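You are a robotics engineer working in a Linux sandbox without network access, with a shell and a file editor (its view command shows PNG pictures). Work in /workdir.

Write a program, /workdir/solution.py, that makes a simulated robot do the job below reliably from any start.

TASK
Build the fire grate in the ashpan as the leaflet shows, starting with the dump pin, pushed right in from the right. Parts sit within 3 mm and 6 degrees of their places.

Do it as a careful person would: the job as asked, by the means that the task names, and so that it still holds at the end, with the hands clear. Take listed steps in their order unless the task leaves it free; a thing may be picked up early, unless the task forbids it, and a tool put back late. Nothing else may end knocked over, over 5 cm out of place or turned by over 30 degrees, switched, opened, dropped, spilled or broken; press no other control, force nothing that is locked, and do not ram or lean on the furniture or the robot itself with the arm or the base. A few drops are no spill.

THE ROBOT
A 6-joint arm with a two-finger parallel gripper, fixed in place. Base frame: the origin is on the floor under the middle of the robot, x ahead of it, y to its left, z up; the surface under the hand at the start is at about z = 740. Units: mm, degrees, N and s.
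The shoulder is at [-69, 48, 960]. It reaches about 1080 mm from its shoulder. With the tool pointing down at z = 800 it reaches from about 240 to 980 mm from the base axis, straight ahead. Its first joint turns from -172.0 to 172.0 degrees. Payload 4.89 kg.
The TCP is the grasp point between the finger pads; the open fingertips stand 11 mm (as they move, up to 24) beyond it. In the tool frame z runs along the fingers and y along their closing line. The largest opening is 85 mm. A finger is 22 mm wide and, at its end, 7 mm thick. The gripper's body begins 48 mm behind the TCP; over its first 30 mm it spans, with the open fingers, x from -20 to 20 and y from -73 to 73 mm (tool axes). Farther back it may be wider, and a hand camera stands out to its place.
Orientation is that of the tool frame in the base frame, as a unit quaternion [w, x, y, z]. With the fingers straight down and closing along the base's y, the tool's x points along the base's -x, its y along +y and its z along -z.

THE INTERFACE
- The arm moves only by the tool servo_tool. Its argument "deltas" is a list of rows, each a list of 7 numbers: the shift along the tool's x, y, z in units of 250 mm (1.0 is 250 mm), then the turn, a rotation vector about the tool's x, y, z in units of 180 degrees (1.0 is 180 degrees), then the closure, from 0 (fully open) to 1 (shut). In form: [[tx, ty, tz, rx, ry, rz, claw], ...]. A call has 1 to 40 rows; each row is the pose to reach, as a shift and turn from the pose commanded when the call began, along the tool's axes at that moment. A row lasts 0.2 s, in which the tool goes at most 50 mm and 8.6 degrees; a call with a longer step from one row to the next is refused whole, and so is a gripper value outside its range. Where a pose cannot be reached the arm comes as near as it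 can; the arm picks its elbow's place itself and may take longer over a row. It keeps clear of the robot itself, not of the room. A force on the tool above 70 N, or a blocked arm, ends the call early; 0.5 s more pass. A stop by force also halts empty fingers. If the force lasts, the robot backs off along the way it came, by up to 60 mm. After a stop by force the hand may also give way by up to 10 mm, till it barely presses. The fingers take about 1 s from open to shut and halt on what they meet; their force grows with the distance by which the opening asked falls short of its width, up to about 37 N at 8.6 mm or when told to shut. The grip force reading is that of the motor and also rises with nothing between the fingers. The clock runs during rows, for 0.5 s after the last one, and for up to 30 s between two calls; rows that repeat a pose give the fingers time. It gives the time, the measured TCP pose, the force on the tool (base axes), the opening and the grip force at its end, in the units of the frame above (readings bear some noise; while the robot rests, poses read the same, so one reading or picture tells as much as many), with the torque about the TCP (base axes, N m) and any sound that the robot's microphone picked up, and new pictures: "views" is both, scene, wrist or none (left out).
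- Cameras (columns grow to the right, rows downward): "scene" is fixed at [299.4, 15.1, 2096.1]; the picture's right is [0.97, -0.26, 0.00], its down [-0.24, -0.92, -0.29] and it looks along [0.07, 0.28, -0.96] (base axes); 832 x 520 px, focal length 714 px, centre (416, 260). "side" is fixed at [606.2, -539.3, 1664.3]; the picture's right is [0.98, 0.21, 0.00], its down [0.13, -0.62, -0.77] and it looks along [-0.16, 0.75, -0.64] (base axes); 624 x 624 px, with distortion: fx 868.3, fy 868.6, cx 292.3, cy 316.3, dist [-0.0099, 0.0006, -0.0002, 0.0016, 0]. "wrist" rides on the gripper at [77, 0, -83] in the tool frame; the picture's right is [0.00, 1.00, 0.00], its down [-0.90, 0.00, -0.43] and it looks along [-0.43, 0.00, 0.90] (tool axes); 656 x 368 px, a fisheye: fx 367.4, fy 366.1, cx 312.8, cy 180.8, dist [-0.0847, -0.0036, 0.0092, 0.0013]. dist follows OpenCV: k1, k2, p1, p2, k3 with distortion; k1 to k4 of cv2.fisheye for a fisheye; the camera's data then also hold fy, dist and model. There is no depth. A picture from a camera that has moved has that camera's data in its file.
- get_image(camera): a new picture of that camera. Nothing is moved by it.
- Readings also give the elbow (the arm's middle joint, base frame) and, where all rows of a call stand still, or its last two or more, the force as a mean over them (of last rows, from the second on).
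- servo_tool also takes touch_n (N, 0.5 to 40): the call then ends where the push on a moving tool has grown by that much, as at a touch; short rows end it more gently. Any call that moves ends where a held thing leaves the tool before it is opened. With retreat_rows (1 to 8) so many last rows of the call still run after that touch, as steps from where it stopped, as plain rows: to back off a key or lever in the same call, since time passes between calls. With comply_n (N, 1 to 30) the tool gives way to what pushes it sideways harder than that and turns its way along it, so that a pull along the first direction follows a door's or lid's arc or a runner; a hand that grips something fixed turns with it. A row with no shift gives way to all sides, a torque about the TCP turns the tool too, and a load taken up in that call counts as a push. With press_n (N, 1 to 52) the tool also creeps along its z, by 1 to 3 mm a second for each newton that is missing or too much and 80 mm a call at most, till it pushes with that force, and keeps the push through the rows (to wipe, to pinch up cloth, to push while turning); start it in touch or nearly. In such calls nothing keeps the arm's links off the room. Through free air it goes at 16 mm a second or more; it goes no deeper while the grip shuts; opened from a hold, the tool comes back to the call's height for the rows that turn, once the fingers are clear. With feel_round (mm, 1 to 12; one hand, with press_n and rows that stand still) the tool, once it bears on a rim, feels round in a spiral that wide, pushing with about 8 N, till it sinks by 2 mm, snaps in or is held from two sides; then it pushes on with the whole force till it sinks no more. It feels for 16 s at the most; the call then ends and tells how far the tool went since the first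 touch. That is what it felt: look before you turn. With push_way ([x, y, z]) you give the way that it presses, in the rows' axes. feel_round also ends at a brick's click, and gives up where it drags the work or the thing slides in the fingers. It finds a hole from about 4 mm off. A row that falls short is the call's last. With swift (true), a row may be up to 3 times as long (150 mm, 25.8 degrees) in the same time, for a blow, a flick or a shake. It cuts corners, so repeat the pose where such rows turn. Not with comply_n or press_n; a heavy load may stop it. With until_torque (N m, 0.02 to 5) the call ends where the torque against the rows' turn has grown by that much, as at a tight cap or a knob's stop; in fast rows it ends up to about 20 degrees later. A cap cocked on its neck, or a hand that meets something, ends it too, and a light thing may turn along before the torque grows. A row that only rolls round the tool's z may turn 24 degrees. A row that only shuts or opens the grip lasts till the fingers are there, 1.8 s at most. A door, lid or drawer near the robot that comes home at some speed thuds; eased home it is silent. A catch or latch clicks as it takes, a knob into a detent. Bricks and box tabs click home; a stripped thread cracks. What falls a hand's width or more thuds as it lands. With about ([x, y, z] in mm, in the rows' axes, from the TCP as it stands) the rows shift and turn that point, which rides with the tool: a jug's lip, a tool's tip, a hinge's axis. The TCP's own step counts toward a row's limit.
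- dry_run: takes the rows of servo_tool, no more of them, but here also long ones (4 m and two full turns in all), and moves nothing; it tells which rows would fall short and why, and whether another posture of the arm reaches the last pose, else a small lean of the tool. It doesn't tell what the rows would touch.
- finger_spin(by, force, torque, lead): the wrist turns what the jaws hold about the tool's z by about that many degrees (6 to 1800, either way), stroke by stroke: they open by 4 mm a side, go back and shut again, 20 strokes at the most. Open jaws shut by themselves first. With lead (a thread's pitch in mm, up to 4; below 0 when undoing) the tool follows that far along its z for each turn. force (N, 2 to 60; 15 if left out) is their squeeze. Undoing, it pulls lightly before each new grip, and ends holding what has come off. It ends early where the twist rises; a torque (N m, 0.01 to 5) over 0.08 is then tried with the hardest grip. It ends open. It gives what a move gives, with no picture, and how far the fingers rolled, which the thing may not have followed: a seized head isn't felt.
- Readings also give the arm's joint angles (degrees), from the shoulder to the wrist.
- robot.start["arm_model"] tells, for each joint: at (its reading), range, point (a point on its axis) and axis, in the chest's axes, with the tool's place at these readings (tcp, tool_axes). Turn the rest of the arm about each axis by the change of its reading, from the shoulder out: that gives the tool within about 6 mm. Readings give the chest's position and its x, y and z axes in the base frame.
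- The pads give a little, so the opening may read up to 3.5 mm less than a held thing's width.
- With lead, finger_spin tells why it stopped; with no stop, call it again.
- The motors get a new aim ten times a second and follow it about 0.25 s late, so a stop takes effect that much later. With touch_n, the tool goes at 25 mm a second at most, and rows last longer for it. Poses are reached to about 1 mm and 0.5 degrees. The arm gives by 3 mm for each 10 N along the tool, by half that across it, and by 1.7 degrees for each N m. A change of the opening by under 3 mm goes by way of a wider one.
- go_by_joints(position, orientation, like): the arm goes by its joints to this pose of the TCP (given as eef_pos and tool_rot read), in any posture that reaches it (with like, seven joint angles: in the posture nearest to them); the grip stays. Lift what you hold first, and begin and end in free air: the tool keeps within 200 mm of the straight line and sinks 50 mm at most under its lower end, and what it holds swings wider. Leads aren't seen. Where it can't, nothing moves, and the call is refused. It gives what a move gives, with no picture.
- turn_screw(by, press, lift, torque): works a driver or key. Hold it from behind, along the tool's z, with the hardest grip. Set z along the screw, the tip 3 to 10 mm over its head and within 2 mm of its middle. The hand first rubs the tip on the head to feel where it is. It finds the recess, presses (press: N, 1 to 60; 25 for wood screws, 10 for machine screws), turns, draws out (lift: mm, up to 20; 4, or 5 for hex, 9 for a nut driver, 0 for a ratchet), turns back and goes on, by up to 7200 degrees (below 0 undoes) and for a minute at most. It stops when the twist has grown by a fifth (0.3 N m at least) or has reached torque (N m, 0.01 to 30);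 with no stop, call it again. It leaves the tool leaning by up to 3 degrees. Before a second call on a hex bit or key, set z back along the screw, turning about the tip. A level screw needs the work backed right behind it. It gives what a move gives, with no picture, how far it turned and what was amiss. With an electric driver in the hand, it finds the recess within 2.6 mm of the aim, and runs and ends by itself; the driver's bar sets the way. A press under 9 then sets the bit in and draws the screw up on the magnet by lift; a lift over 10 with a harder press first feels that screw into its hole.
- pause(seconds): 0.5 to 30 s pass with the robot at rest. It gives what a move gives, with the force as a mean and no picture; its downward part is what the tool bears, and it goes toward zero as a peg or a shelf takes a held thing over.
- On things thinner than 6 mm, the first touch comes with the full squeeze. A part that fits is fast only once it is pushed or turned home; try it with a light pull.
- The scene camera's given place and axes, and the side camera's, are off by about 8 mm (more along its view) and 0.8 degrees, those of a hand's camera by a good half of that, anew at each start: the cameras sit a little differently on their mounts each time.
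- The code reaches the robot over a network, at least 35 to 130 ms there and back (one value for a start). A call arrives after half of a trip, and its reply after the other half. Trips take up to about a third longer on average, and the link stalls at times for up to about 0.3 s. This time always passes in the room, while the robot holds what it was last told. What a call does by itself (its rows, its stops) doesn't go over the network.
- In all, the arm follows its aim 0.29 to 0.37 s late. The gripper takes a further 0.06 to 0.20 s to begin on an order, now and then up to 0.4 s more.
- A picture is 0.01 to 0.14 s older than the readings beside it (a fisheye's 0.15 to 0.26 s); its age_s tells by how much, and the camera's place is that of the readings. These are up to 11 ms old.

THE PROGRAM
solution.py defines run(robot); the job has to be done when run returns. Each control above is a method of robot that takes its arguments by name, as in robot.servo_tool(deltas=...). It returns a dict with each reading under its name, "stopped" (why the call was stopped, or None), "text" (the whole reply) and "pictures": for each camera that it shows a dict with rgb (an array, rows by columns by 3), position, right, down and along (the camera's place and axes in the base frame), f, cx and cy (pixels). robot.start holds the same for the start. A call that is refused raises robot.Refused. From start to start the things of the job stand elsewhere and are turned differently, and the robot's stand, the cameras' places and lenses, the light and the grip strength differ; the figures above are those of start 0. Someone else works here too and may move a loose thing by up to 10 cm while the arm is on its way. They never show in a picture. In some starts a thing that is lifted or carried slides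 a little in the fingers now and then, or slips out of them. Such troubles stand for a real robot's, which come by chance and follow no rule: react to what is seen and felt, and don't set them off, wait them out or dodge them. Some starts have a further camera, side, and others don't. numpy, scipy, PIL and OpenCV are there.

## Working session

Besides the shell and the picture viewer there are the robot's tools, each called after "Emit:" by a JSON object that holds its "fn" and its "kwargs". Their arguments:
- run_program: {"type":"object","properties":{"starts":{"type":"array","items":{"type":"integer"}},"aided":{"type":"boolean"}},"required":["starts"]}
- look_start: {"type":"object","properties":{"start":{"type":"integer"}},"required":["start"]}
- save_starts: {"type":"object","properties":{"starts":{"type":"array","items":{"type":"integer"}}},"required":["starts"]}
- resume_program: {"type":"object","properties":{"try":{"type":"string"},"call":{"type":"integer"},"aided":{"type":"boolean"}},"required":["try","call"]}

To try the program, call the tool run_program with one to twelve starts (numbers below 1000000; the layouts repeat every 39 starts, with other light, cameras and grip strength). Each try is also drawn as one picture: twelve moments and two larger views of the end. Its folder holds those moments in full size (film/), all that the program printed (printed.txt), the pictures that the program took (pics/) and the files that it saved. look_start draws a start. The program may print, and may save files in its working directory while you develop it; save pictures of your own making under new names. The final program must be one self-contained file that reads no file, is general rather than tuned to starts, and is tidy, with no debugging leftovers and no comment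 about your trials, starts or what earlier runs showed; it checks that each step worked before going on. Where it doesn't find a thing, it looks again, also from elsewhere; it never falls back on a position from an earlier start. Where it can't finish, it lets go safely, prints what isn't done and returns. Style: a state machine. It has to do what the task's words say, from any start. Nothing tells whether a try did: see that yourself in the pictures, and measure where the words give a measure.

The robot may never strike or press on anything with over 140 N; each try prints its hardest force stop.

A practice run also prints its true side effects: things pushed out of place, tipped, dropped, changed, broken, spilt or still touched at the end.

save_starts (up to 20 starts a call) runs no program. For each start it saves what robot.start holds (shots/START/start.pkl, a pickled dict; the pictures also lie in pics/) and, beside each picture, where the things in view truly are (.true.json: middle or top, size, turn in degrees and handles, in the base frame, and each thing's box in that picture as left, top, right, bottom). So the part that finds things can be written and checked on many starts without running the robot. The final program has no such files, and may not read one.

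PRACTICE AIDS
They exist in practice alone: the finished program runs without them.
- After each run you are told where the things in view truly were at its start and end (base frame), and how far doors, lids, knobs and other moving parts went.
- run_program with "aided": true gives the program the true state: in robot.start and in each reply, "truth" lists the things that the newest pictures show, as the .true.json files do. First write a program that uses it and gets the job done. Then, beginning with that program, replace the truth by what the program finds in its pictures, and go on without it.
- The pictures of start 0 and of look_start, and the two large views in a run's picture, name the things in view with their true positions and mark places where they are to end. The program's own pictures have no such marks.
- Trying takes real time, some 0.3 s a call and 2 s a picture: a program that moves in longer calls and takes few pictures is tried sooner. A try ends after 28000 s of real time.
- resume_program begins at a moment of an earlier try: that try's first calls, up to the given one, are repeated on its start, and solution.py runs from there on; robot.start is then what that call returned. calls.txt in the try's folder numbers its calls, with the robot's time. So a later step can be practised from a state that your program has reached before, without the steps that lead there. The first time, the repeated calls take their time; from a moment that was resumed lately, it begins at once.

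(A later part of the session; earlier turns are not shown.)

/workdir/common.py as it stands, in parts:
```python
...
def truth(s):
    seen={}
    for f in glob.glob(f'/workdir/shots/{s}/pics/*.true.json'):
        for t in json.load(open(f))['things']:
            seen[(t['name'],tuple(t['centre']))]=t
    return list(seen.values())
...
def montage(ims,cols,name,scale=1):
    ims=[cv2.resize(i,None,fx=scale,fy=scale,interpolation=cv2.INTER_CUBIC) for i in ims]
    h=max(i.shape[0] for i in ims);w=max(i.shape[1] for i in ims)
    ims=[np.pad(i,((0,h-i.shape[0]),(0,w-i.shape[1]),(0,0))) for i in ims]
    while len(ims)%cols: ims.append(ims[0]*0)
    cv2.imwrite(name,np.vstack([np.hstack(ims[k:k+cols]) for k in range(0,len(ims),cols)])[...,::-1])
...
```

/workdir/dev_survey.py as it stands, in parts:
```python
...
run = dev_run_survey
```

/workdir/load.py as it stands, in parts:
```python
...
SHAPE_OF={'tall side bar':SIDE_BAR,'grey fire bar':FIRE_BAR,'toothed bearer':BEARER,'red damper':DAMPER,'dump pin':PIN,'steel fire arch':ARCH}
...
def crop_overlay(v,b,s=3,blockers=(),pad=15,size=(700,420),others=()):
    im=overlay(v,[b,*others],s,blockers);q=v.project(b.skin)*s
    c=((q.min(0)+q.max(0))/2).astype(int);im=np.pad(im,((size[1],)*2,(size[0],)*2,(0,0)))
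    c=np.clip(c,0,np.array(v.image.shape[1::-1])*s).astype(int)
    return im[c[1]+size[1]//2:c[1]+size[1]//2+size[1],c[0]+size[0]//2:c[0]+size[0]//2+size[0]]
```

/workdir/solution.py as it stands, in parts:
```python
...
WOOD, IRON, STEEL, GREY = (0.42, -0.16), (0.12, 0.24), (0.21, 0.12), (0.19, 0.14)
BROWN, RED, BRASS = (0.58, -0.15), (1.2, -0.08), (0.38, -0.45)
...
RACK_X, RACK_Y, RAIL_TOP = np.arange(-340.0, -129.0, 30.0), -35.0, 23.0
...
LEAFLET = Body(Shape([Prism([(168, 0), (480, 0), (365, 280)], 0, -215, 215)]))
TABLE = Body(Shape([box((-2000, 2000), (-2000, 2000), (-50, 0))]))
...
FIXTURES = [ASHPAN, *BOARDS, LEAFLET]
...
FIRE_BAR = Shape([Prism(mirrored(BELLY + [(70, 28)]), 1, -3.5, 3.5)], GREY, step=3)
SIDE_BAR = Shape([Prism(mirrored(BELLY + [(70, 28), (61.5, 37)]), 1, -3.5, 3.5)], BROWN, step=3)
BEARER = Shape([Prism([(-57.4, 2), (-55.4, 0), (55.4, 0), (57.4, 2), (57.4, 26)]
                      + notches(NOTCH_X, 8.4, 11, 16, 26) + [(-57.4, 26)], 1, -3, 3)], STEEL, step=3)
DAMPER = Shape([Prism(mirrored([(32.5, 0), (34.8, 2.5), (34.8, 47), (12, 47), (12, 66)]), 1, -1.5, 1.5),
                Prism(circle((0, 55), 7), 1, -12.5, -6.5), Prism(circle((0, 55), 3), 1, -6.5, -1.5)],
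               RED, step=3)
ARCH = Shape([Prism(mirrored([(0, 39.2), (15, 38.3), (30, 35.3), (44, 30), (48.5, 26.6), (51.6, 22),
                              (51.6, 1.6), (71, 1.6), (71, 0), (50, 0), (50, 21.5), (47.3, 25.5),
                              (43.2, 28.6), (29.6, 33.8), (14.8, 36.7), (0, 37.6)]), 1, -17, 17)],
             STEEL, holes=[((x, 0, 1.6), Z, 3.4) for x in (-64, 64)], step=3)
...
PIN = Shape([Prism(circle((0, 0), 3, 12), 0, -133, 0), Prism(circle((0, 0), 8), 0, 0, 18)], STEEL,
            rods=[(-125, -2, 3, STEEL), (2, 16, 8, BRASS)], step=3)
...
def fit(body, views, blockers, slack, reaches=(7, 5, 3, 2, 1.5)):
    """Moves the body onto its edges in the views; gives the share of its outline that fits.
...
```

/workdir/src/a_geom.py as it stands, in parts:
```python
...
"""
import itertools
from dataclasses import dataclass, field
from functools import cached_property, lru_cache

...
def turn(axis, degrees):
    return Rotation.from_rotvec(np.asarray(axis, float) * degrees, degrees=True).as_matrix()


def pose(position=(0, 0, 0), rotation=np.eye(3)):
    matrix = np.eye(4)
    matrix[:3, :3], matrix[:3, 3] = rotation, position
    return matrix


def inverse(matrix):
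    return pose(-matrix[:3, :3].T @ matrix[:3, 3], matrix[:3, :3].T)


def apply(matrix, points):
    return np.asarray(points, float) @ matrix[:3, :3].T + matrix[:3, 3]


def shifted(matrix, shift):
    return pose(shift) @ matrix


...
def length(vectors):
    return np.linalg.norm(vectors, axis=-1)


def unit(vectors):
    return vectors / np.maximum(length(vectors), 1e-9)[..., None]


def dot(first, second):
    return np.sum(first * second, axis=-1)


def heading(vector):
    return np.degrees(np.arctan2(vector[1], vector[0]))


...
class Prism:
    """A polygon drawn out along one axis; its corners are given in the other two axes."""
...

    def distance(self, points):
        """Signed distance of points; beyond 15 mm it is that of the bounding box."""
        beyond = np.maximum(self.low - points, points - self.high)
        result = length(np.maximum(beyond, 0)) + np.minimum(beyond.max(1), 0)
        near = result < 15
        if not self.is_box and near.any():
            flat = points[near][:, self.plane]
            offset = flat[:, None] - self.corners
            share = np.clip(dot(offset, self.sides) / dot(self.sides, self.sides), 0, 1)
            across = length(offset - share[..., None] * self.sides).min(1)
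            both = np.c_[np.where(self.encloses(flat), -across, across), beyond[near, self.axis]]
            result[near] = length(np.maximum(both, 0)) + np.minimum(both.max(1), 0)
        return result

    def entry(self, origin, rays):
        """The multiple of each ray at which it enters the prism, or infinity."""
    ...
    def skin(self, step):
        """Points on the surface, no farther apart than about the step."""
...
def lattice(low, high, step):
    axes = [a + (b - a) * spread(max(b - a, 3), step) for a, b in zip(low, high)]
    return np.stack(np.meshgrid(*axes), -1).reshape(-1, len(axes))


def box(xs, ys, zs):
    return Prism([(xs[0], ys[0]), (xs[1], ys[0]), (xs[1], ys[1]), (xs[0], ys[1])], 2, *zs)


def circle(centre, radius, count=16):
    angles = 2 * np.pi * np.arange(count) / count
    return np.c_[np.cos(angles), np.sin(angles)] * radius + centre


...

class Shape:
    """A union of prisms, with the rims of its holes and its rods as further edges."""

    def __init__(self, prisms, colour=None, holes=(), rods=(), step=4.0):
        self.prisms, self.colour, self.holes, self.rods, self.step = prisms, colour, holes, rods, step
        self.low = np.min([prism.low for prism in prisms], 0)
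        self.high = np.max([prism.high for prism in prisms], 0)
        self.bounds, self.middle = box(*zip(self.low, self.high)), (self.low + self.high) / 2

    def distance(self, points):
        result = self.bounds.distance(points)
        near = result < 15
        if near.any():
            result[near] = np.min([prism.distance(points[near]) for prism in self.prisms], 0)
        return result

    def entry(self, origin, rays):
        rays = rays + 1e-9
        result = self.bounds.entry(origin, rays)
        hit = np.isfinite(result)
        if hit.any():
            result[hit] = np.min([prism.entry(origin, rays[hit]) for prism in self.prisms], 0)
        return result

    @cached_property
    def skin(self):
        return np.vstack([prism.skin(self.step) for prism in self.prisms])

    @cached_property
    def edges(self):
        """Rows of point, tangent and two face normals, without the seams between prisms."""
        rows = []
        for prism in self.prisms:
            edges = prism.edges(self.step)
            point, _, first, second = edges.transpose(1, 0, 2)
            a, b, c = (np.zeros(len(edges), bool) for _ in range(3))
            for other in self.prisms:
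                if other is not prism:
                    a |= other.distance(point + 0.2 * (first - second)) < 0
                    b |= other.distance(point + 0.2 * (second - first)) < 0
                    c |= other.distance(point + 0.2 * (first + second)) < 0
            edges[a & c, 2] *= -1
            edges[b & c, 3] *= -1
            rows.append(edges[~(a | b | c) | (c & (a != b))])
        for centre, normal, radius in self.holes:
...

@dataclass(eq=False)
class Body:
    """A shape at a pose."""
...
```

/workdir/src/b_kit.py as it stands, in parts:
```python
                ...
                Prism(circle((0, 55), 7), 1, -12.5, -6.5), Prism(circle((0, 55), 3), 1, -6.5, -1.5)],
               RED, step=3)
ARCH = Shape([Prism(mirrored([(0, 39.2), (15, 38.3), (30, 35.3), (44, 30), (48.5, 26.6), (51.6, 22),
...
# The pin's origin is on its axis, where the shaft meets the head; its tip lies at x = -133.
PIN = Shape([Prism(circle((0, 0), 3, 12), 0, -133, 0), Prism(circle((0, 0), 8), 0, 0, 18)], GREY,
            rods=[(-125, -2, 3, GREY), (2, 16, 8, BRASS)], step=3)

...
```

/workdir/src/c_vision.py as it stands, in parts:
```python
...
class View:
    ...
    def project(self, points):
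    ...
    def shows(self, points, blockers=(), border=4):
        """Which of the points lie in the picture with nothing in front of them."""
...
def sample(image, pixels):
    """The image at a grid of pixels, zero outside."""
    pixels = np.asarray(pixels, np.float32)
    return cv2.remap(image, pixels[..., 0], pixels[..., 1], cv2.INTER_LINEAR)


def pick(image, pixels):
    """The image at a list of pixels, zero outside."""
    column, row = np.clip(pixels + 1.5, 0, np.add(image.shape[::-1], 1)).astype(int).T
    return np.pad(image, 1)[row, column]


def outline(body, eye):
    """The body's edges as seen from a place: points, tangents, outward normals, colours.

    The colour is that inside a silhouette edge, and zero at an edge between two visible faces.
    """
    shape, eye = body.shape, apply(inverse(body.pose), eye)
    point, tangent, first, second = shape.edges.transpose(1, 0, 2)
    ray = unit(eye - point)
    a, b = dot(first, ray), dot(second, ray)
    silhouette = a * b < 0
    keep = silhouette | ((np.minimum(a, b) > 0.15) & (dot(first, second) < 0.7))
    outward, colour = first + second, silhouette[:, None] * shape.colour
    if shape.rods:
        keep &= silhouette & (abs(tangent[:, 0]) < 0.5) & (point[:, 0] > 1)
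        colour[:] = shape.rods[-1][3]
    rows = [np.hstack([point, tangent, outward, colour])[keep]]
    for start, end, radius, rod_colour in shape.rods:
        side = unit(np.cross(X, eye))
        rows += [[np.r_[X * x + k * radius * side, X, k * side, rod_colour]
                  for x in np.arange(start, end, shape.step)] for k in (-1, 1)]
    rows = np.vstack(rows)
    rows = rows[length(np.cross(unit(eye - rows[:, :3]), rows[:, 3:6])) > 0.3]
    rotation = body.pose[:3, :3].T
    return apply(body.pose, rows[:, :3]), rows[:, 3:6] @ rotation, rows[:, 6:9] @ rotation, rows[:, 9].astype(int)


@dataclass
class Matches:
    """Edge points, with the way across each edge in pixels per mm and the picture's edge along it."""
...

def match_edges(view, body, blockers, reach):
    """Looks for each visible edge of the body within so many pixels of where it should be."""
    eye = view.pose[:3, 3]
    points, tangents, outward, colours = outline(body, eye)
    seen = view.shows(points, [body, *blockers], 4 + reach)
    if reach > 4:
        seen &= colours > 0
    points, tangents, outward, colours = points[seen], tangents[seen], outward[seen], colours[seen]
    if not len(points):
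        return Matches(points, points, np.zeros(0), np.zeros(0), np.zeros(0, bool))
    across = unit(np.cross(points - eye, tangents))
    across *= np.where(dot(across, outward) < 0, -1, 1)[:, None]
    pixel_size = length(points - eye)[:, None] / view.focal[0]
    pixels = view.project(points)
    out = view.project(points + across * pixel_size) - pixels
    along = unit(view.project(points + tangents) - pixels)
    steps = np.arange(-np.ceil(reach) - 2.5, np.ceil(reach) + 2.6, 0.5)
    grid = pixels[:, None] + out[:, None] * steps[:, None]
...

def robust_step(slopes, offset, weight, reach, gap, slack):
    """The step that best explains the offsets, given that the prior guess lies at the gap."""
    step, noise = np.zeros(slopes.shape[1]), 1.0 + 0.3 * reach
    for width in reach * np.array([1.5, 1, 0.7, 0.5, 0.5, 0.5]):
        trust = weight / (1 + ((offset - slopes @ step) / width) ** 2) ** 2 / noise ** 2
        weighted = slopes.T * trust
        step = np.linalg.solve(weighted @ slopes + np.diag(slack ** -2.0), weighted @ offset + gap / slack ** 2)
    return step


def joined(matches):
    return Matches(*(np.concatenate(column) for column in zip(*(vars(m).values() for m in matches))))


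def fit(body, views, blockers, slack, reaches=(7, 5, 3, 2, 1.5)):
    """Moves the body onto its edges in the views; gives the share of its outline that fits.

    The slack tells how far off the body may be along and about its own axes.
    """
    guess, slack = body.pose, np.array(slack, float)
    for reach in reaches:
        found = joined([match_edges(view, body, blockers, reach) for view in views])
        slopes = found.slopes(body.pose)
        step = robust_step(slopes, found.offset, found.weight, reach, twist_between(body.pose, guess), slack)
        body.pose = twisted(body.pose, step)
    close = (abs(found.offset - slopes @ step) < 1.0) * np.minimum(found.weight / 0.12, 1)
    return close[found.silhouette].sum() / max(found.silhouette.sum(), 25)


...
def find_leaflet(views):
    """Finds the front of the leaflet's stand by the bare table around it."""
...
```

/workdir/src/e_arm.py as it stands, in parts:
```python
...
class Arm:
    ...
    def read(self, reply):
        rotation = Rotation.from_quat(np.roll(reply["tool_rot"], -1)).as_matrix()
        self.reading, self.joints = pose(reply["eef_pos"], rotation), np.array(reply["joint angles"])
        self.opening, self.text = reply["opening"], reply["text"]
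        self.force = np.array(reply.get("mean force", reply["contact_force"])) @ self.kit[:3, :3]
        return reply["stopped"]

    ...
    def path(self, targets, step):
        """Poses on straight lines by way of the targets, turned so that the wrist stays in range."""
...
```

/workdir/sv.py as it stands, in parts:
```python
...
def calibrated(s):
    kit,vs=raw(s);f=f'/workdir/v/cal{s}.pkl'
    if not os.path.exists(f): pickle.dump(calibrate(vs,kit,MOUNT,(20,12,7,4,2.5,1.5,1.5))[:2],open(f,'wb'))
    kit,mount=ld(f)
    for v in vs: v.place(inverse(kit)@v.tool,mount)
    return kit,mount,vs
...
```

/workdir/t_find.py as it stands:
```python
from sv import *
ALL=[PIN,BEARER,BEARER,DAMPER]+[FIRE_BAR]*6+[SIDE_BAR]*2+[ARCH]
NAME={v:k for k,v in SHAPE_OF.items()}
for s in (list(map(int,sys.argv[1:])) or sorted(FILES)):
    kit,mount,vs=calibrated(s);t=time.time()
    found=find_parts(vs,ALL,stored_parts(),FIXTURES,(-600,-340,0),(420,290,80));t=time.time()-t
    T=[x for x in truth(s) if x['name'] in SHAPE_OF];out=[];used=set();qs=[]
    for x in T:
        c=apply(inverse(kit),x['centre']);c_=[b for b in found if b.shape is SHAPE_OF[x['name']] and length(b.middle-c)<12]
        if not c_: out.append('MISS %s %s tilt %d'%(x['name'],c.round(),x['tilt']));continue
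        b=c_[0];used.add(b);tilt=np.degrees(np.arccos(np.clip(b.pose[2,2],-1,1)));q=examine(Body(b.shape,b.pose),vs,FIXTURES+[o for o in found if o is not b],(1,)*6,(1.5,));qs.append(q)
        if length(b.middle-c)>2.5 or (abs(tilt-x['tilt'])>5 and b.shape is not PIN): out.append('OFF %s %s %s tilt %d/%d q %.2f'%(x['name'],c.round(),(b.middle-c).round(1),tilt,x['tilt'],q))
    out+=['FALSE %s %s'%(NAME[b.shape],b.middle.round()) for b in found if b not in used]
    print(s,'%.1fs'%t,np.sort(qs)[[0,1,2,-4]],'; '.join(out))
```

```bash
cd /workdir && cat > src/d_find.py <<'E'
# ------------------------------------------------------------------------- finding the parts

SURE, LIKELY = 0.68, 0.4
NARROW, WIDE = 10.0, 30.0
# How each part may lie in a narrow or a wide strip of the plan: a roll, then a turn about z.
STANDING, FLAT = [(0, 0), (180, 0)], [(90, 0), (-90, 0)]
RESTS = {FIRE_BAR: {NARROW: STANDING, WIDE: FLAT},
         SIDE_BAR: {NARROW: STANDING, WIDE: FLAT},
         PIN: {NARROW: [(0, 0), (0, 180)]},
         ARCH: {WIDE: STANDING + FLAT},
         BEARER: {NARROW: STANDING, WIDE: FLAT},
         DAMPER: {NARROW: [(0, 0), (0, 180)], WIDE: list(itertools.product((90, -90), range(0, 360, 30)))}}


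def near(bodies, point, reach):
    return [body for body in bodies if body.distance(point[None])[0] < reach]


def clearance(points, bodies):
    """The least distance of the points from the bodies and the table."""
    return min([points[:, 2].min()] + [body.distance(points).min() for body in bodies])


def examine(body, views, bodies, slack=(8, 8, 8, 8, 6, 6), reaches=(9, 6, 4, 2.5, 1.5)):
    """Fits the body to the views that show it best; gives how well its outline and colours fit."""
    blockers = near([other for other in bodies if other is not body], body.middle, 130)
    points = body.skin[::len(body.shape.skin) // 25]
    merits = [view.shows(points, blockers).mean() / length(view.pose[:3, 3] - body.middle) for view in views]
    chosen = [views[k] for k in np.argsort(merits)[::-1][:5] if merits[k] > 0]
    if not chosen:
        return 0.0
    merit = fit(body, chosen, blockers, slack, reaches)
    for colour, core in body.shape.cores:
        points = apply(body.pose, core)
        shares = np.hstack([pick(view.shares[colour], view.project(points[view.shows(points, blockers)]))
                            for view in chosen])
        merit *= min((shares.sum() + 1) / (len(shares) + 1) / (0.4 if colour == BRASS else 0.85), 1)
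    return merit


def hull(views, low, high):
    """The points of a box that no view shows against the bare table or a bare board."""
    points = lattice(low, high, 3.3).astype(np.float32)
    for view in views:
        bare = cv2.erode(view.shares[GREEN] + view.shares[WOOD], np.ones((3, 3)))
        points = points[pick(bare, view.project(points)) < 0.5]
    return points


def unexplained(points, colour, views, bodies):
    """Those of the points that have the colour in two views where no known body accounts for it."""
    matches = np.array([pick(view.shares[colour], view.project(points)) > 0.5 for view in views])
    keep = matches.sum(0) >= 2
    for body in bodies:
        keep[keep] = body.distance(points[keep]) > 2.5
    points, matches = points[keep].astype(float), matches[:, keep]
    alike = [body for body in bodies if body.shape.colour in (colour, None)]
    for view, match in zip(views, matches):
        eye = view.pose[:3, 3]
        match[match] = np.isfinite(TABLE.entry(eye, points[match] - eye))
        for body in [*view.hand, *alike]:
            match[match] = np.isinf(body.entry(eye, points[match] - eye))
    return points[matches.sum(0) >= 2]


def blobs(points):
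    """The points, split into groups that hang together in the plan, the largest first."""
    if not len(points):
        return []
    cells = ((points[:, :2] - points[:, :2].min(0)) // 6).astype(int)
    plan = np.zeros(cells.max(0) + 1, np.uint8)
    plan[tuple(cells.T)] = 1
    count, labels = cv2.connectedComponents(cv2.dilate(plan, np.ones((2, 2))))
    groups = [points[labels[tuple(cells.T)] == k] for k in range(1, count)]
    return sorted((group for group in groups if len(group) >= 25), key=len, reverse=True)


def strip(points, span, width):
    """The frame of the strip that holds most of the points, and which points lie in it."""
    best = 0, 0, 0
    for yaw in range(0, 180, 2):
        flat = points[:, :2] @ turn(Z, yaw)[:2, :2]
        cells = ((flat - flat.min(0)) // 2).astype(int)
        counts = np.zeros(cells.max(0) + 1, np.float32)
        np.add.at(counts, tuple(cells.T), 1)
        sums = cv2.boxFilter(counts, -1, (int(width // 2) | 1, int(span // 2) | 1), normalize=False,
                             borderType=cv2.BORDER_CONSTANT)
        if sums.max() > best[0]:
            best = sums.max(), yaw, flat.min(0) + 2 * np.argwhere(sums == sums.max())[0] + 1
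    flat = points[:, :2] @ turn(Z, best[1])[:2, :2]
    inside = (abs(flat - best[2]) < (span / 2 + 6, width / 2 + 3)).all(1)
    along = flat[inside, 0] - (flat[inside, 0].min() + flat[inside, 0].max()) / 2
    slope, middle = np.linalg.lstsq(np.c_[along, np.ones(len(along))], points[inside], rcond=None)[0]
    pitch = np.degrees(np.arcsin(unit(slope)[2]))
    return pose(middle, turn(Z, heading(slope)) @ turn(Y, -pitch * (abs(pitch) > 7))), inside


def lowered(body, bodies):
    """The body, moved up or down to where it rests on something."""
    points, others = body.skin, near(bodies, body.middle, 90)
    lift = next((z for z in np.arange(-points[:, 2].min(), 25) if clearance(points + z * Z, others) > -1.5), 0)
    return Body(body.shape, shifted(body.pose, lift * Z))


def proposals(points, shapes, bodies):
    """Rounds of parts that might account for the points, the likeliest round first."""
    strips = lru_cache(None)(lambda span, width: strip(points, span, width))
    for level, slide, side in [(1, 0, 0), (0, 0, 0), (1, -1, 0), (1, 1, 0), (1, 0, -6), (1, 0, 6)]:
        guesses = []
        for shape in shapes:
            for width, rests in RESTS[shape].items():
                frame, inside = strips(76 if shape is DAMPER else 144, width)
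                spare = (shape.high[0] - shape.low[0] - np.ptp(points[inside] @ frame[:3, 0])) / 2
                if slide and abs(spare) < 6:
                    continue
                frame = pose(frame[:3, 3], turn(Z, heading(frame[:, 0]))) if level else frame
                frame = frame @ pose((slide * spare, side, 0))
                for roll, yaw in rests:
                    body = Body(shape, frame @ pose(rotation=turn(Z, yaw) @ turn(X, roll)) @ pose(-shape.middle))
                    guesses.append(lowered(body, bodies) if level else body)
        yield guesses


def identify(points, shapes, views, bodies):
    """The part that best accounts for a group of points, and its merit."""
    best = None, 0.0
    for guesses in proposals(points, shapes, bodies):
        for body in guesses:
            if np.sum(body.distance(points) < 4) < 15:
                continue
            merit = examine(body, views, bodies)
            if merit > best[1] and -3.5 < clearance(body.skin, near(bodies, body.middle, 90)) < 4:
                best = body, merit
        if best[1] > SURE:
            break
    return best


def find_parts(views, wanted, guesses, bodies, low, high):
    """Finds the wanted shapes, first among the guesses and then anywhere in a box."""
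    found, wanted, points = [], list(wanted), hull(views, low, high)

    def accept(body):
        wanted.remove(body.shape)
        found.append(body)

    for guess in guesses:
        body = Body(guess.shape, guess.pose)
        if (body.shape in wanted and np.sum(guess.distance(points) < 1) > 40
                and examine(body, views, bodies + found, (2,) * 6, (4, 2.5, 1.5)) > LIKELY
                and clearance(body.skin, found) > -2.5):
            accept(body)
    for colour, needed in itertools.product((RED, BROWN, GREY), (SURE, LIKELY)):
        if not any(shape.colour == colour for shape in wanted):
            continue
        groups = blobs(unexplained(points, colour, views, bodies + found))
        for _ in range(16):
            shapes = [shape for shape in RESTS if shape in wanted and shape.colour == colour]
            if not (groups and shapes):
                break
            group = groups.pop(0)
            body, merit = identify(group, shapes, views, bodies + found)
            if merit > needed:
                accept(body)
                rest = unexplained(group, colour, views, bodies + found)
            else:
                rest = group[~strip(group, 144, NARROW)[1]]
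            groups = sorted(groups + blobs(rest), key=len, reverse=True)
    return found


def stored_parts():
    """Parts as they would stand in the rack and on the stand."""
    bars = [Body(shape, pose((x, RACK_Y, 10), turn(Z, 90))) for shape in (SIDE_BAR, FIRE_BAR) for x in RACK_X]
    return bars + [Body(shape, pose((185, y, 6))) for shape, y in ((DAMPER, 120), (BEARER, 75), (BEARER, 30))]


E
python3 - <<'E'
p='/workdir/src/a_geom.py';s=open(p).read()
s=s.replace('''    @cached_property
    def edges(self):
        """Rows of point, tangent and two face normals''','''    @cached_property
    def cores(self):
        """Each colour of the shape, with some points well inside the part of that colour."""
        if self.rods:
            return [(colour, np.outer(np.linspace(start, end, 12), X)) for start, end, _, colour in self.rods]
        points = lattice(self.low, self.high, 1.5)
        depth = self.distance(points)
        points = points[depth < 0.6 * depth.min()]
        return [(self.colour, points[::len(points) // 60 + 1])]

    @cached_property
    def edges(self):
        """Rows of point, tangent and two face normals''')
open(p,'w').write(s)
p='/workdir/t_find.py';s=open(p).read()
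s=s.replace("found=find_parts(vs,ALL,stored_parts(),FIXTURES,(-600,-340,0),(420,290,80))","LEAFLET.pose=find_leaflet(vs)[0];found=find_parts(vs,ALL,stored_parts(),FIXTURES,(-580,-380,0),(430,370,80))")
open(p,'w').write(s)
E
(python3 t_find.py 0 1 2 3 4 5 6 7 > v/o1.txt 2>&1 &  python3 t_find.py 8 9 10 11 22 28 35 > v/o2.txt 2>&1; wait); cat v/o1.txt v/o2.txt | cut -c1-400
```

```text
Still running in the background as job /tmp/bash_jobs.1000/351f9d358c45 (pid 1903).
```

```bash
cd /workdir; cat v/o1.txt v/o2.txt | cut -c1-400; top -bn1 | head -12
```

```text
top - 13:59:53 up 57 min,  0 users,  load average: 2.28, 1.93, 1.16
Tasks: 84 total, 3 running, 81 sleep, 0 d-sleep, 0 stopped, 0 zombie
%Cpu(s):100.0 us,  0.0 sy,  0.0 ni,  0.0 id,  0.0 wa,  0.0 hi,  0.0 si,  0.0 st 
MiB Mem :   3984.8 total,   2842.9 free,   1072.9 used,    289.7 buff/cache     
MiB Swap:      0.0 total,      0.0 free,      0.0 used.   2911.9 avail Mem 

  PID USER      PR  NI    VIRT    RES    SHR S  %CPU  %MEM     TIME+ COMMAND
 1908 agent     20   0  899220 451876  50248 R  97.8  11.1   9:41.81 python3.13
 1909 agent     20   0  888000 442008  50288 R  97.8  10.8   9:42.76 python3.13
    1 root      10 -10   65748  13380  10156 S   0.0   0.3   0:10.21 process_a+
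    2 root      20   0       0      0      0 S   0.0   0.0   0:00.00 kthreadd
    3 root      20   0       0      0      0 S   0.0   0.0   0:00.00 pool_work+
```

```bash
cd /workdir; pkill -f t_find.py; sleep 1; cat > v/m6.py <<'E'
import sys;sys.path.insert(0,'/workdir')
import load
from sv import *
ALL=[PIN,BEARER,BEARER,DAMPER]+[FIRE_BAR]*6+[SIDE_BAR]*2+[ARCH]
NAME={v:k for k,v in SHAPE_OF.items()}
_id=load.identify
def idn(points,shapes,views,bodies):
    t=time.time();b,m=_id(points,shapes,views,bodies)
    print(len(points),points.mean(0).round(),np.ptp(points,axis=0).round(),b and NAME[b.shape],'%.2f %.1fs'%(m,time.time()-t),flush=True);return b,m
load.identify=idn
kit,mount,vs=calibrated(int(sys.argv[1]));LEAFLET.pose=find_leaflet(vs)[0]
import cProfile,pstats
cProfile.run("found=find_parts(vs,ALL,stored_parts(),FIXTURES,(-580,-380,0),(430,370,80))",'v/prof')
if len(sys.argv)>2: pstats.Stats('v/prof').sort_stats('cumtime').print_stats(22)
E
timeout 200 python3 v/m6.py 0 p | cut -c1-150
```

```text
858 [186. 121.  31.] [66. 26. 63.] red damper 0.18 8.5s
385 [371.  26.  20.] [33. 36. 77.] red damper 0.18 8.3s
370 [373.  91.  15.] [30. 33. 50.] red damper 0.14 9.0s
126 [375.  93.  16.] [30. 33. 50.] red damper 0.15 9.2s
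118 [-47. -41.  25.] [23. 43. 53.] red damper 0.02 18.1s
99 [373.  25.  12.] [30. 33. 67.] red damper 0.22 8.1s
65 [ 57. -49.  33.] [20. 33. 37.] red damper 0.03 23.7s
26 [376.  91.  12.] [30. 26. 37.] red damper 0.04 1.5s
858 [186. 121.  31.] [66. 26. 63.] red damper 0.18 8.8s
385 [371.  26.  20.] [33. 36. 77.] red damper 0.18 8.3s
370 [373.  91.  15.] [30. 33. 50.] red damper 0.14 10.3s
126 [375.  93.  16.] [30. 33. 50.] red damper 0.15 9.9s
118 [-47. -41.  25.] [23. 43. 53.] red damper 0.02 19.4s
99 [373.  25.  12.] [30. 33. 67.] red damper 0.22 9.2s
65 [ 57. -49.  33.] [20. 33. 37.] red damper 0.03 23.6s
26 [376.  91.  12.] [30. 26. 37.] red damper 0.04 1.5s
3900 [-417. -167.   29.] [116. 126.  70.] steel fire arch 0.73 1.0s
3114 [ -24. -144.   13.] [191. 195.  77.] grey fire bar 0.79 0.5s
1778 [ -62. -112.   10.] [165. 122.  77.] grey fire bar 0.81 1.1s
1229 [-245.  113.   16.] [125.  69.  30.] grey fire bar 0.81 0.6s
1221 [ 112. -205.   16.] [ 79. 119.  30.] grey fire bar 0.89 0.5s
227 [375. -30.   9.] [26. 23. 27.] dump pin 0.00 1.4s
224 [188. -60.   9.] [106.  69.  13.] dump pin 0.66 1.4s
173 [377.  91.  26.] [36. 30. 57.] dump pin 0.00 1.1s
84 [-243.  -46.   41.] [ 53. 132.  67.] dump pin 0.03 2.2s
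50 [-417. -172.   38.] [69. 89. 70.] None 0.00 0.0s
49 [377. -33.   8.] [20. 23. 13.] dump pin 0.00 1.4s
38 [  53. -251.   21.] [13. 26. 23.] dump pin 0.08 0.9s
38 [376.  95.  18.] [26. 30. 37.] None 0.00 0.1s
33 [373.  24.  17.] [30. 33. 77.] None 0.00 0.1s
29 [ -95. -103.   20.] [96. 36. 53.] dump pin 0.01 0.8s
25 [-226.  -59.   46.] [40. 36. 50.] None 0.00 0.9s
227 [375. -30.   9.] [26. 23. 27.] dump pin 0.00 1.4s
```

```bash
cd /workdir; python3 - <<'E'
p='/workdir/src/a_geom.py';s=open(p).read()
s=s.replace("        depth = self.distance(points)\n","        depth = self.prisms[0].distance(points)\n")
open(p,'w').write(s)
p='/workdir/src/d_find.py';s=open(p).read()
old=s[s.index("def find_parts"):s.index("def stored_parts")]
new='''def search(points, wanted, views, bodies):
    """Parts of one colour that account for the points, the best fitting first."""
    found, groups = [], blobs(points)
    for _ in range(16):
        sure = Counter(body.shape for merit, body in found if merit > SURE)
        missing = wanted - Counter(body.shape for _, body in found)
        if not groups or not wanted - sure or not missing and len(groups[0]) < 300:
            break
        group, known = groups.pop(0), bodies + [body for _, body in found]
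        body, merit = identify(group, list(wanted - sure), views, known)
        if merit > LIKELY:
            found.append((merit, body))
            rest = unexplained(group, body.shape.colour, views, known + [body])
        else:
            rest = group[~strip(group, 144, NARROW)[1]]
        groups = sorted(groups + blobs(rest), key=len, reverse=True)
    return [body for _, body in sorted(found, key=lambda entry: -entry[0])]


def find_parts(views, shapes, guesses, bodies):
    """Finds parts of the shapes, first among the guesses and then anywhere on the table."""
    found, wanted, points = [], Counter(shapes), hull(views, (-580, -380, 0), (430, 370, 80))

    def accept(body):
        if wanted[body.shape] and clearance(body.skin, found) > -3.5:
            wanted[body.shape] -= 1
            found.append(body)

    for guess in guesses:
        body = Body(guess.shape, guess.pose)
        if (wanted[body.shape] and np.sum(guess.distance(points) < 1) > 40
                and examine(body, views, bodies + found, (2,) * 6, (4, 2.5, 1.5)) > LIKELY):
            accept(body)
    for colour in (RED, BROWN, GREY):
        alike = Counter(shape for shape in wanted.elements() if shape.colour == colour)
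        if alike:
            for body in search(unexplained(points, colour, views, bodies + found), alike, views, bodies + found):
                accept(body)
    return found


'''
s=s.replace(old,new)
s=s.replace("return sorted((group for group in groups if len(group) >= 25), key=len, reverse=True)",
 "large = [group for group in groups if len(group) >= 25 and length(np.ptp(group[:, :2], axis=0)) > 48]\n    return sorted(large, key=len, reverse=True)")
open(p,'w').write(s)
p='/workdir/src/a_geom.py';s=open(p).read()
s=s.replace("import itertools\n","import itertools\nfrom collections import Counter\n");open(p,'w').write(s)
for p in ('/workdir/t_find.py','/workdir/v/m6.py'):
    s=open(p).read().replace(",FIXTURES,(-580,-380,0),(430,370,80))",",FIXTURES)");open(p,'w').write(s)
E
export OMP_NUM_THREADS=1 OPENBLAS_NUM_THREADS=1
(timeout 400 python3 -u t_find.py 0 1 2 3 4 5 6 7 > v/o1.txt 2>&1 &  timeout 400 python3 -u t_find.py 8 9 10 11 22 28 35 > v/o2.txt 2>&1; wait); cat v/o1.txt v/o2.txt | cut -c1-400
```

```text
0 7.9s [0.41 0.57 0.64 0.89] OFF grey fire bar [  28. -190.   15.] [-3.3  8.1 -1.9] tilt 0/0 q 0.79; OFF dump pin [188. -60.   9.] [-0.6 -1.2 -2.5] tilt 0/0 q 0.64
1 7.9s [0.45 0.65 0.72 0.88] 
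2 6.8s [0.51 0.62 0.69 0.91] 
3 7.4s [0.42 0.62 0.65 0.84] OFF dump pin [258. -62.   6.] [-1.2  2.4 -1.5] tilt 2/2 q 0.65
4 21.5s [0.38 0.65 0.71 0.82] MISS dump pin [232. -78.   6.] tilt 67
5 36.4s [0.54 0.57 0.59 0.84] MISS red damper [184. 114.  39.] tilt 0
6 6.1s [0.48 0.68 0.68 0.88] OFF dump pin [ 73. -74.  12.] [1.3 3.2 1.3] tilt 3/4 q 0.68
7 5.6s [0.46 0.62 0.68 0.89] 
8 8.4s [0.41 0.61 0.65 0.87] OFF dump pin [155. -20.   6.] [1.7 2.  0.3] tilt 1/45 q 0.65
9 6.1s [0.48 0.68 0.72 0.88] 
10 7.3s [0.42 0.6  0.64 0.87] OFF dump pin [ 236. -130.    8.] [ 3.4 -0.4  1.2] tilt 4/4 q 0.64
11 14.7s [0.58 0.63 0.7  0.91] MISS red damper [185. 114.  39.] tilt 0; OFF dump pin [228. -78.   6.] [-2.5  1.2 -1.4] tilt 2/23 q 0.58
22 9.9s [0.55 0.58 0.67 0.87] 
28 45.2s [0.45 0.6  0.69 0.83] MISS red damper [185. 114.  40.] tilt 0; OFF dump pin [ 293. -105.    7.] [ 0.1 -2.2  2.2] tilt 1/2 q 0.69
35 7.8s [0.65 0.67 0.67 0.87] OFF dump pin [288. -99.   6.] [-0.   2.8  0.6] tilt 2/2 q 0.74
```

```bash
cd /workdir; cat > v/m7.py <<'E'
import sys;sys.path.insert(0,'/workdir')
from sv import *
ims=[]
for s,name in ((5,'red damper'),(28,'red damper'),(4,'dump pin'),(10,'dump pin')):
    kit,mount,vs=calibrated(s);LEAFLET.pose=find_leaflet(vs)[0]
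    t=[x for x in truth(s) if x['name']==name][0]
    if name=='red damper': bs=[Body(DAMPER,pose((185,120,6)))]
    else:
        c=apply(inverse(kit),t['centre']);bs=[Body(PIN,pose(c,turn(Z,t['yaw']-heading(kit[:,0])+k))@pose(-PIN.middle)) for k in (0,180,90,270)]
    qs=[examine(b,vs,FIXTURES) for b in bs];b=bs[np.argmax(qs)];print(s,qs,b.pose[:3,3],t)
    order=np.argsort([-v.shows(b.skin,FIXTURES).mean()/length(v.pose[:3,3]-b.middle) for v in vs])[:4]
    ims+=[crop_overlay(vs[k],b,3,FIXTURES,size=(450,300)) for k in order]
montage(ims,4,'v/a.png')
E
python3 v/m7.py
```

```text
5 [np.float64(0.30808120950673906)] [184.79 120.81   6.87] {'name': 'red damper', 'centre': [671.0, 410.0, 779.0], 'size': [70.0, 14.0, 66.0], 'yaw': -45.0, 'tilt': 0, 'foot_top_z': [746.0, 812.0], 'box': [370, 130, 393, 168]}
28 [np.float64(0.31524321035850733)] [183.98 121.42   4.4 ] {'name': 'red damper', 'centre': [15.0, -814.0, 779.0], 'size': [70.0, 14.0, 66.0], 'yaw': 180.0, 'tilt': 0, 'foot_top_z': [746.0, 812.0], 'box': [471, 134, 512, 164]}
4 [np.float64(0.6268763330506224), np.float64(0.022459484470970282), np.float64(0.000380144904969821), np.float64(0.0003713216919899396)] [176.48 -72.03   8.64] {'name': 'dump pin', 'centre': [604.0, 205.0, 746.0], 'size': [151.0, 16.0, 16.0], 'yaw': 130.0, 'tilt': 67, 'foot_top_z': [733.0, 759.0], 'box': [505, 380, 561, 472]}
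10 [np.float64(0.6540339502155774), np.float64(0.01967611461753999), np.float64(0.0003224064300036407), np.float64(0.00020053826119883036)] [ 185.26 -111.51   13.83] {'name': 'dump pin', 'centre': [570.0, 165.0, 748.0], 'size': [151.0, 16.0, 16.0], 'yaw': 116.0, 'tilt': 4, 'foot_top_z': [735.0, 762.0], 'box': [542, 380, 637, 444]}
```

View /workdir/v/a.png

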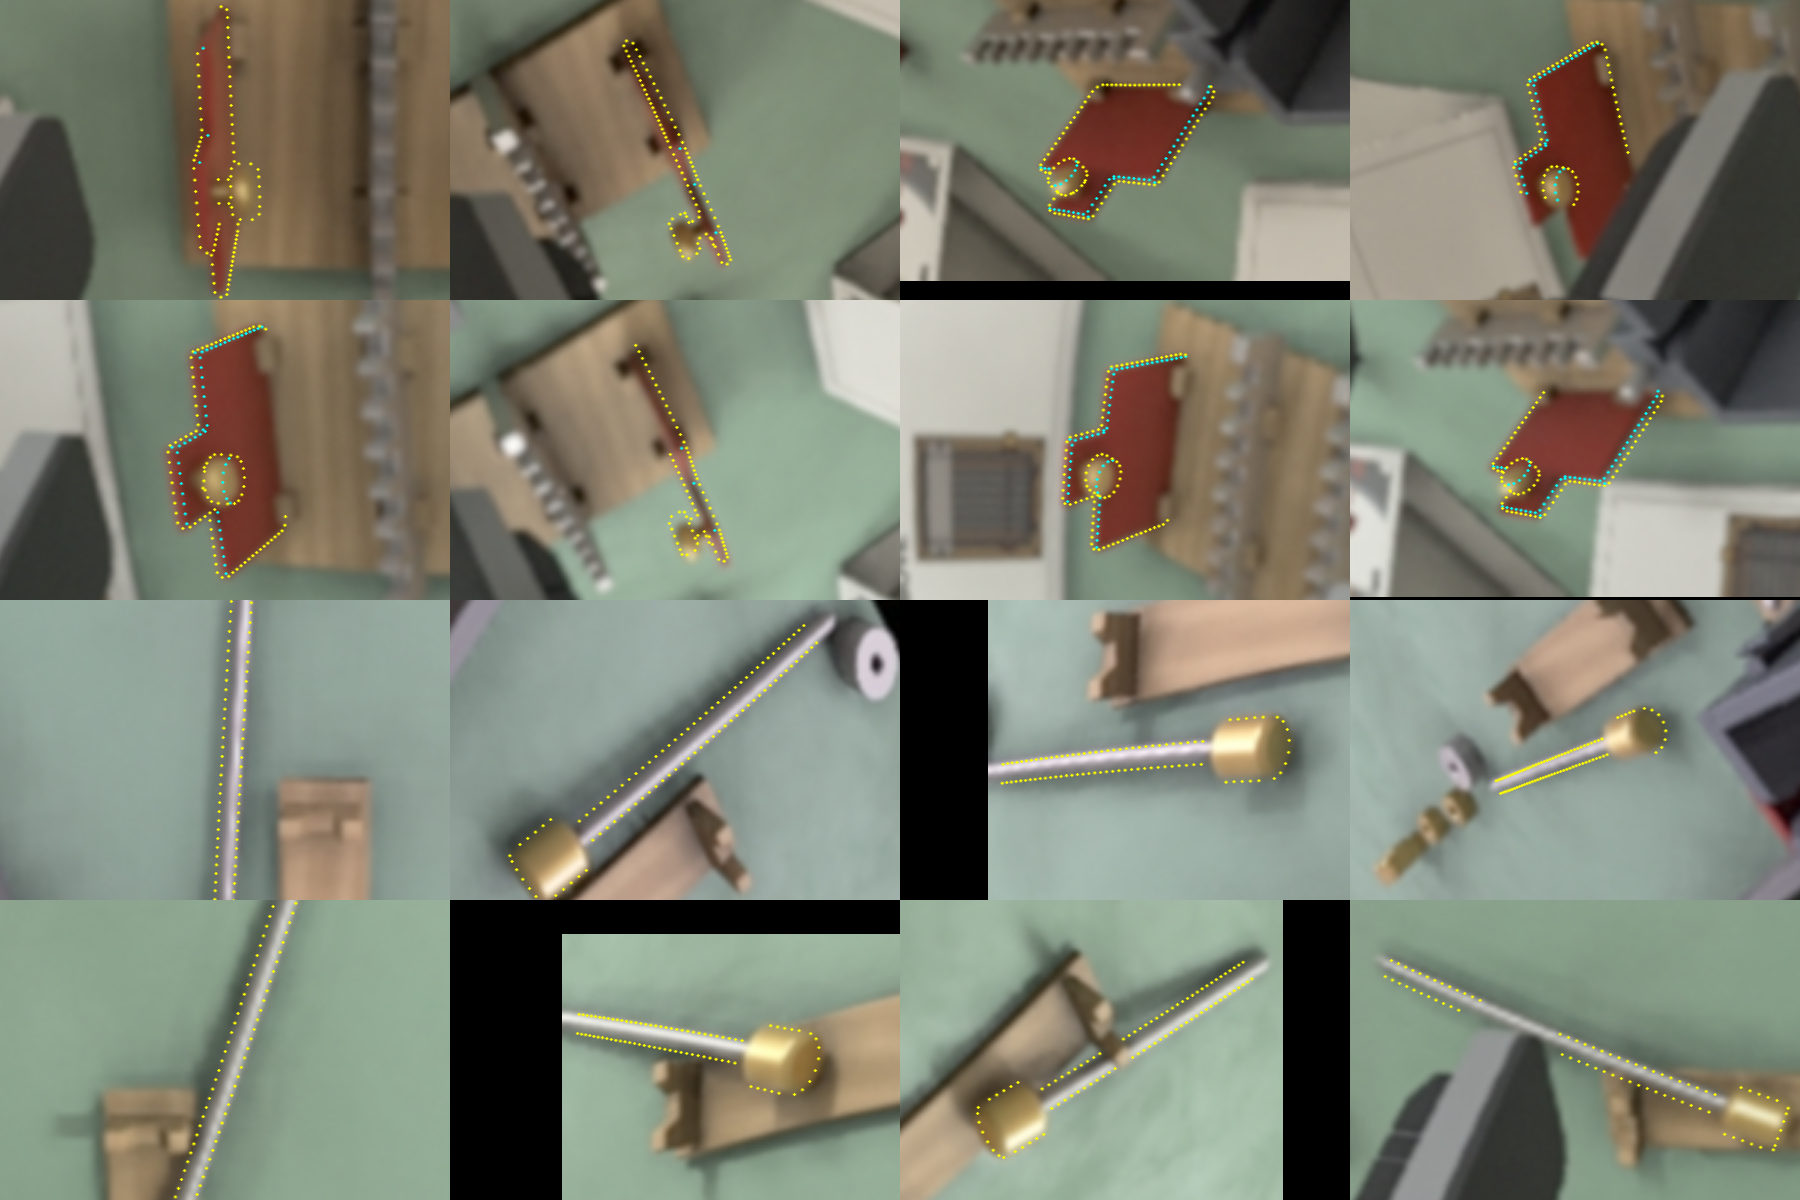

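```bash
cd /workdir; python3 - <<'E'
p='/workdir/src/a_geom.py';s=open(p).read()
old=s[s.index("class Shape:"):s.index("    def distance(self, points):\n        result = self.bounds")]
new='''class Shape:
    """A union of prisms; those after the first may have a trim colour, and holes add their rims."""

    def __init__(self, prisms, colour=None, trim=None, holes=(), step=4.0):
        self.prisms, self.colour, self.trim, self.holes, self.step = prisms, colour, trim, holes, step
        self.low = np.min([prism.low for prism in prisms], 0)
        self.high = np.max([prism.high for prism in prisms], 0)
        self.bounds, self.middle = box(*zip(self.low, self.high)), (self.low + self.high) / 2

'''
s=s.replace(old,new)
old=s[s.index("    @cached_property\n    def cores"):s.index("@dataclass(eq=False)")]
new='''    @cached_property
    def cores(self):
        """Each colour of the shape, with some points well inside a piece of that colour."""
        cores = {}
        for colour, prism in zip([self.colour] + [self.trim] * bool(self.trim), self.prisms):
            points = lattice(prism.low, prism.high, 1.5)
            depth = prism.distance(points)
            points = points[depth < 0.6 * depth.min()]
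            cores[colour] = points[np.linspace(0, len(points) - 1, 53).astype(int)]
        return cores

    @cached_property
    def edges(self):
        """Rows of point, tangent and two face normals, without the seams, and their colours."""
        rows = []
        for prism in self.prisms:
            edges = prism.edges(self.step)
            point, _, first, second = edges.transpose(1, 0, 2)
            a, b, c = (np.zeros(len(edges), bool) for _ in range(3))
            for other in self.prisms:
                if other is not prism:
                    a |= other.distance(point + 0.2 * (first - second)) < 0
                    b |= other.distance(point + 0.2 * (second - first)) < 0
                    c |= other.distance(point + 0.2 * (first + second)) < 0
            edges[a & c, 2] *= -1
            edges[b & c, 3] *= -1
            rows.append(edges[~(a | b | c) | (c & (a != b))])
        for centre, normal, radius in self.holes:
            for u, v in circle((0, 0), 1, 12):
                outward = u * np.roll(normal, 1) + v * np.roll(normal, 2)
                rows.append([(centre + radius * outward, np.cross(normal, outward), normal, -outward)])
        colours = np.full(sum(map(len, rows)), self.trim or self.colour)
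        colours[:len(rows[0])] = self.colour
        return np.vstack(rows), colours


'''
s=s.replace(old,new);open(p,'w').write(s)

p='/workdir/src/b_kit.py';s=open(p).read()
s=s.replace("               RED, step=3)","               RED, BRASS, step=3)")
s=s.replace('''Prism(circle((0, 0), 8), 0, 0, 18)], GREY,
            rods=[(-125, -2, 3, GREY), (2, 16, 8, BRASS)], step=3)''','''Prism(circle((0, 0), 8, 24), 0, 0, 18)],
            GREY, BRASS, step=2)''')
open(p,'w').write(s)

p='/workdir/src/c_vision.py';s=open(p).read()
old=s[s.index("def outline"):s.index("@dataclass\nclass Matches")]
new='''def outline(body, eye):
    """The body's edges as seen from a place: points, tangents, outward normals, colours.

    The colour is that inside a silhouette edge, and zero at an edge between two visible faces.
    """
    (edges, colours), eye = body.shape.edges, apply(inverse(body.pose), eye)
    point, tangent, first, second = edges.transpose(1, 0, 2)
    ray = unit(eye - point)
    a, b = dot(first, ray), dot(second, ray)
    silhouette = a * b < 0
    keep = silhouette | ((np.minimum(a, b) > 0.15) & (dot(first, second) < 0.7))
    keep &= length(np.cross(ray, tangent)) > 0.3
    if body.shape is PIN:
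        keep &= silhouette & (colours == BRASS)
    rotation = body.pose[:3, :3].T
    return (apply(body.pose, point[keep]), tangent[keep] @ rotation, (first + second)[keep] @ rotation,
            (colours * silhouette)[keep])


'''
s=s.replace(old,new)
s=s.replace('''def robust_step(''','''def match_shaft(view, pin, blockers, reach):
    """Looks for the middle of the pin's shaft, whose sides mirror the table."""
    eye, axis = view.pose[:3, 3], pin.pose[:3, 0]
    points = apply(pin.pose, np.outer(np.arange(-123, -3, 1.5), X))
    points = points[view.shows(points + 3.2 * unit(eye - points), [pin, *blockers], 12)]
    if not len(points):
        return NO_MATCHES
    pixel_size = length(points - eye)[:, None] / view.focal[0]
    across, pixels = unit(np.cross(points - eye, axis)), view.project(points)
    out = view.project(points + across * pixel_size) - pixels
    steps = (3 / pixel_size + reach + 1) * np.linspace(-1, 1, 41)
    grey = sample(view.shares[GREY], pixels[:, None] + out[:, None] * steps[..., None])
    width = grey.sum(1) * (steps[:, 1] - steps[:, 0]) * pixel_size[:, 0]
    weight = np.clip(np.minimum(width - 1, 9 - width) / 2, 0, 1)
    offset = dot(grey, steps) / (grey.sum(1) + 1e-6)
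    return Matches(points, across / pixel_size, offset, weight, np.ones(len(points), bool))


def robust_step(''')
s=s.replace("        return Matches(points, points, np.zeros(0), np.zeros(0), np.zeros(0, bool))","        return NO_MATCHES")
s=s.replace('''def match_edges(''','''NO_MATCHES = Matches(np.zeros((0, 3)), np.zeros((0, 3)), np.zeros(0), np.zeros(0), np.zeros(0, bool))


def match_edges(''')
s=s.replace('''        found = joined([match_edges(view, body, blockers, reach) for view in views])
''','''        found = joined([match(view, body, blockers, reach) for view in views for match in matchers])
''').replace('''    guess, slack = body.pose, np.array(slack, float)
''','''    guess, slack = body.pose, np.array(slack, float)
    matchers = [match_edges] + [match_shaft] * (body.shape is PIN)
''')
open(p,'w').write(s)
p='/workdir/src/d_find.py';s=open(p).read()
s=s.replace("in body.shape.cores:","in body.shape.cores.items():").replace("(0.4 if colour == BRASS else 0.85)","(0.4 if colour == BRASS else 0.8)")
open(p,'w').write(s)
E
export OMP_NUM_THREADS=1 OPENBLAS_NUM_THREADS=1
python3 v/m7.py | cut -c1-170;  timeout 200 python3 v/m6.py 4 | cut -c1-150
```

```text
5 [np.float64(0.3523130957661756)] [184.73 120.67   7.01] {'name': 'red damper', 'centre': [671.0, 410.0, 779.0], 'size': [70.0, 14.0, 66.0], 'yaw': -45.0, 'tilt': 0, 'fo
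28 [np.float64(0.35346766108539496)] [184.11 121.5    5.04] {'name': 'red damper', 'centre': [15.0, -814.0, 779.0], 'size': [70.0, 14.0, 66.0], 'yaw': 180.0, 'tilt': 0, '
4 [np.float64(0.749577084791267), np.float64(0.00658934598286798), np.float64(2.1898040309177582e-05), np.float64(1.5405393226991302e-05)] [176.35 -72.85   8.48] {'name':
10 [np.float64(0.7578547411516702), np.float64(0.004453089724285205), np.float64(1.3432368968480454e-05), np.float64(1.4512255159645341e-05)] [ 184.87 -112.19   12.69] {'
3897 [-179.  125.   30.] [142.  46.  77.] steel fire arch 0.79 1.1s
1506 [130.  -7.  19.] [158. 112.  77.] grey fire bar 0.82 0.7s
1444 [-364.   74.   17.] [ 20. 142.  40.] grey fire bar 0.72 0.5s
1439 [-432.  -38.   17.] [132.  50.  37.] grey fire bar 0.82 0.4s
1252 [ -87. -155.   17.] [ 73. 126.  30.] grey fire bar 0.81 0.5s
1229 [-263. -147.   16.] [142.  13.  33.] grey fire bar 0.80 0.5s
492 [279. -90.   8.] [142.  43.  20.] dump pin 0.04 0.7s
119 [-305.  -21.   41.] [ 36. 139.  57.] dump pin 0.01 2.4s
57 [157.   5.  21.] [99. 36. 50.] dump pin 0.01 1.7s
48 [ 64. -13.  45.] [ 33. 112.  63.] dump pin 0.01 2.8s
31 [-248. -146.   31.] [96. 13. 30.] dump pin 0.00 1.1s
27 [-43. -69.  52.] [53. 56. 67.] None 0.00 1.3s
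27 [-168.  140.   29.] [83. 20. 47.] None 0.00 0.0s
```

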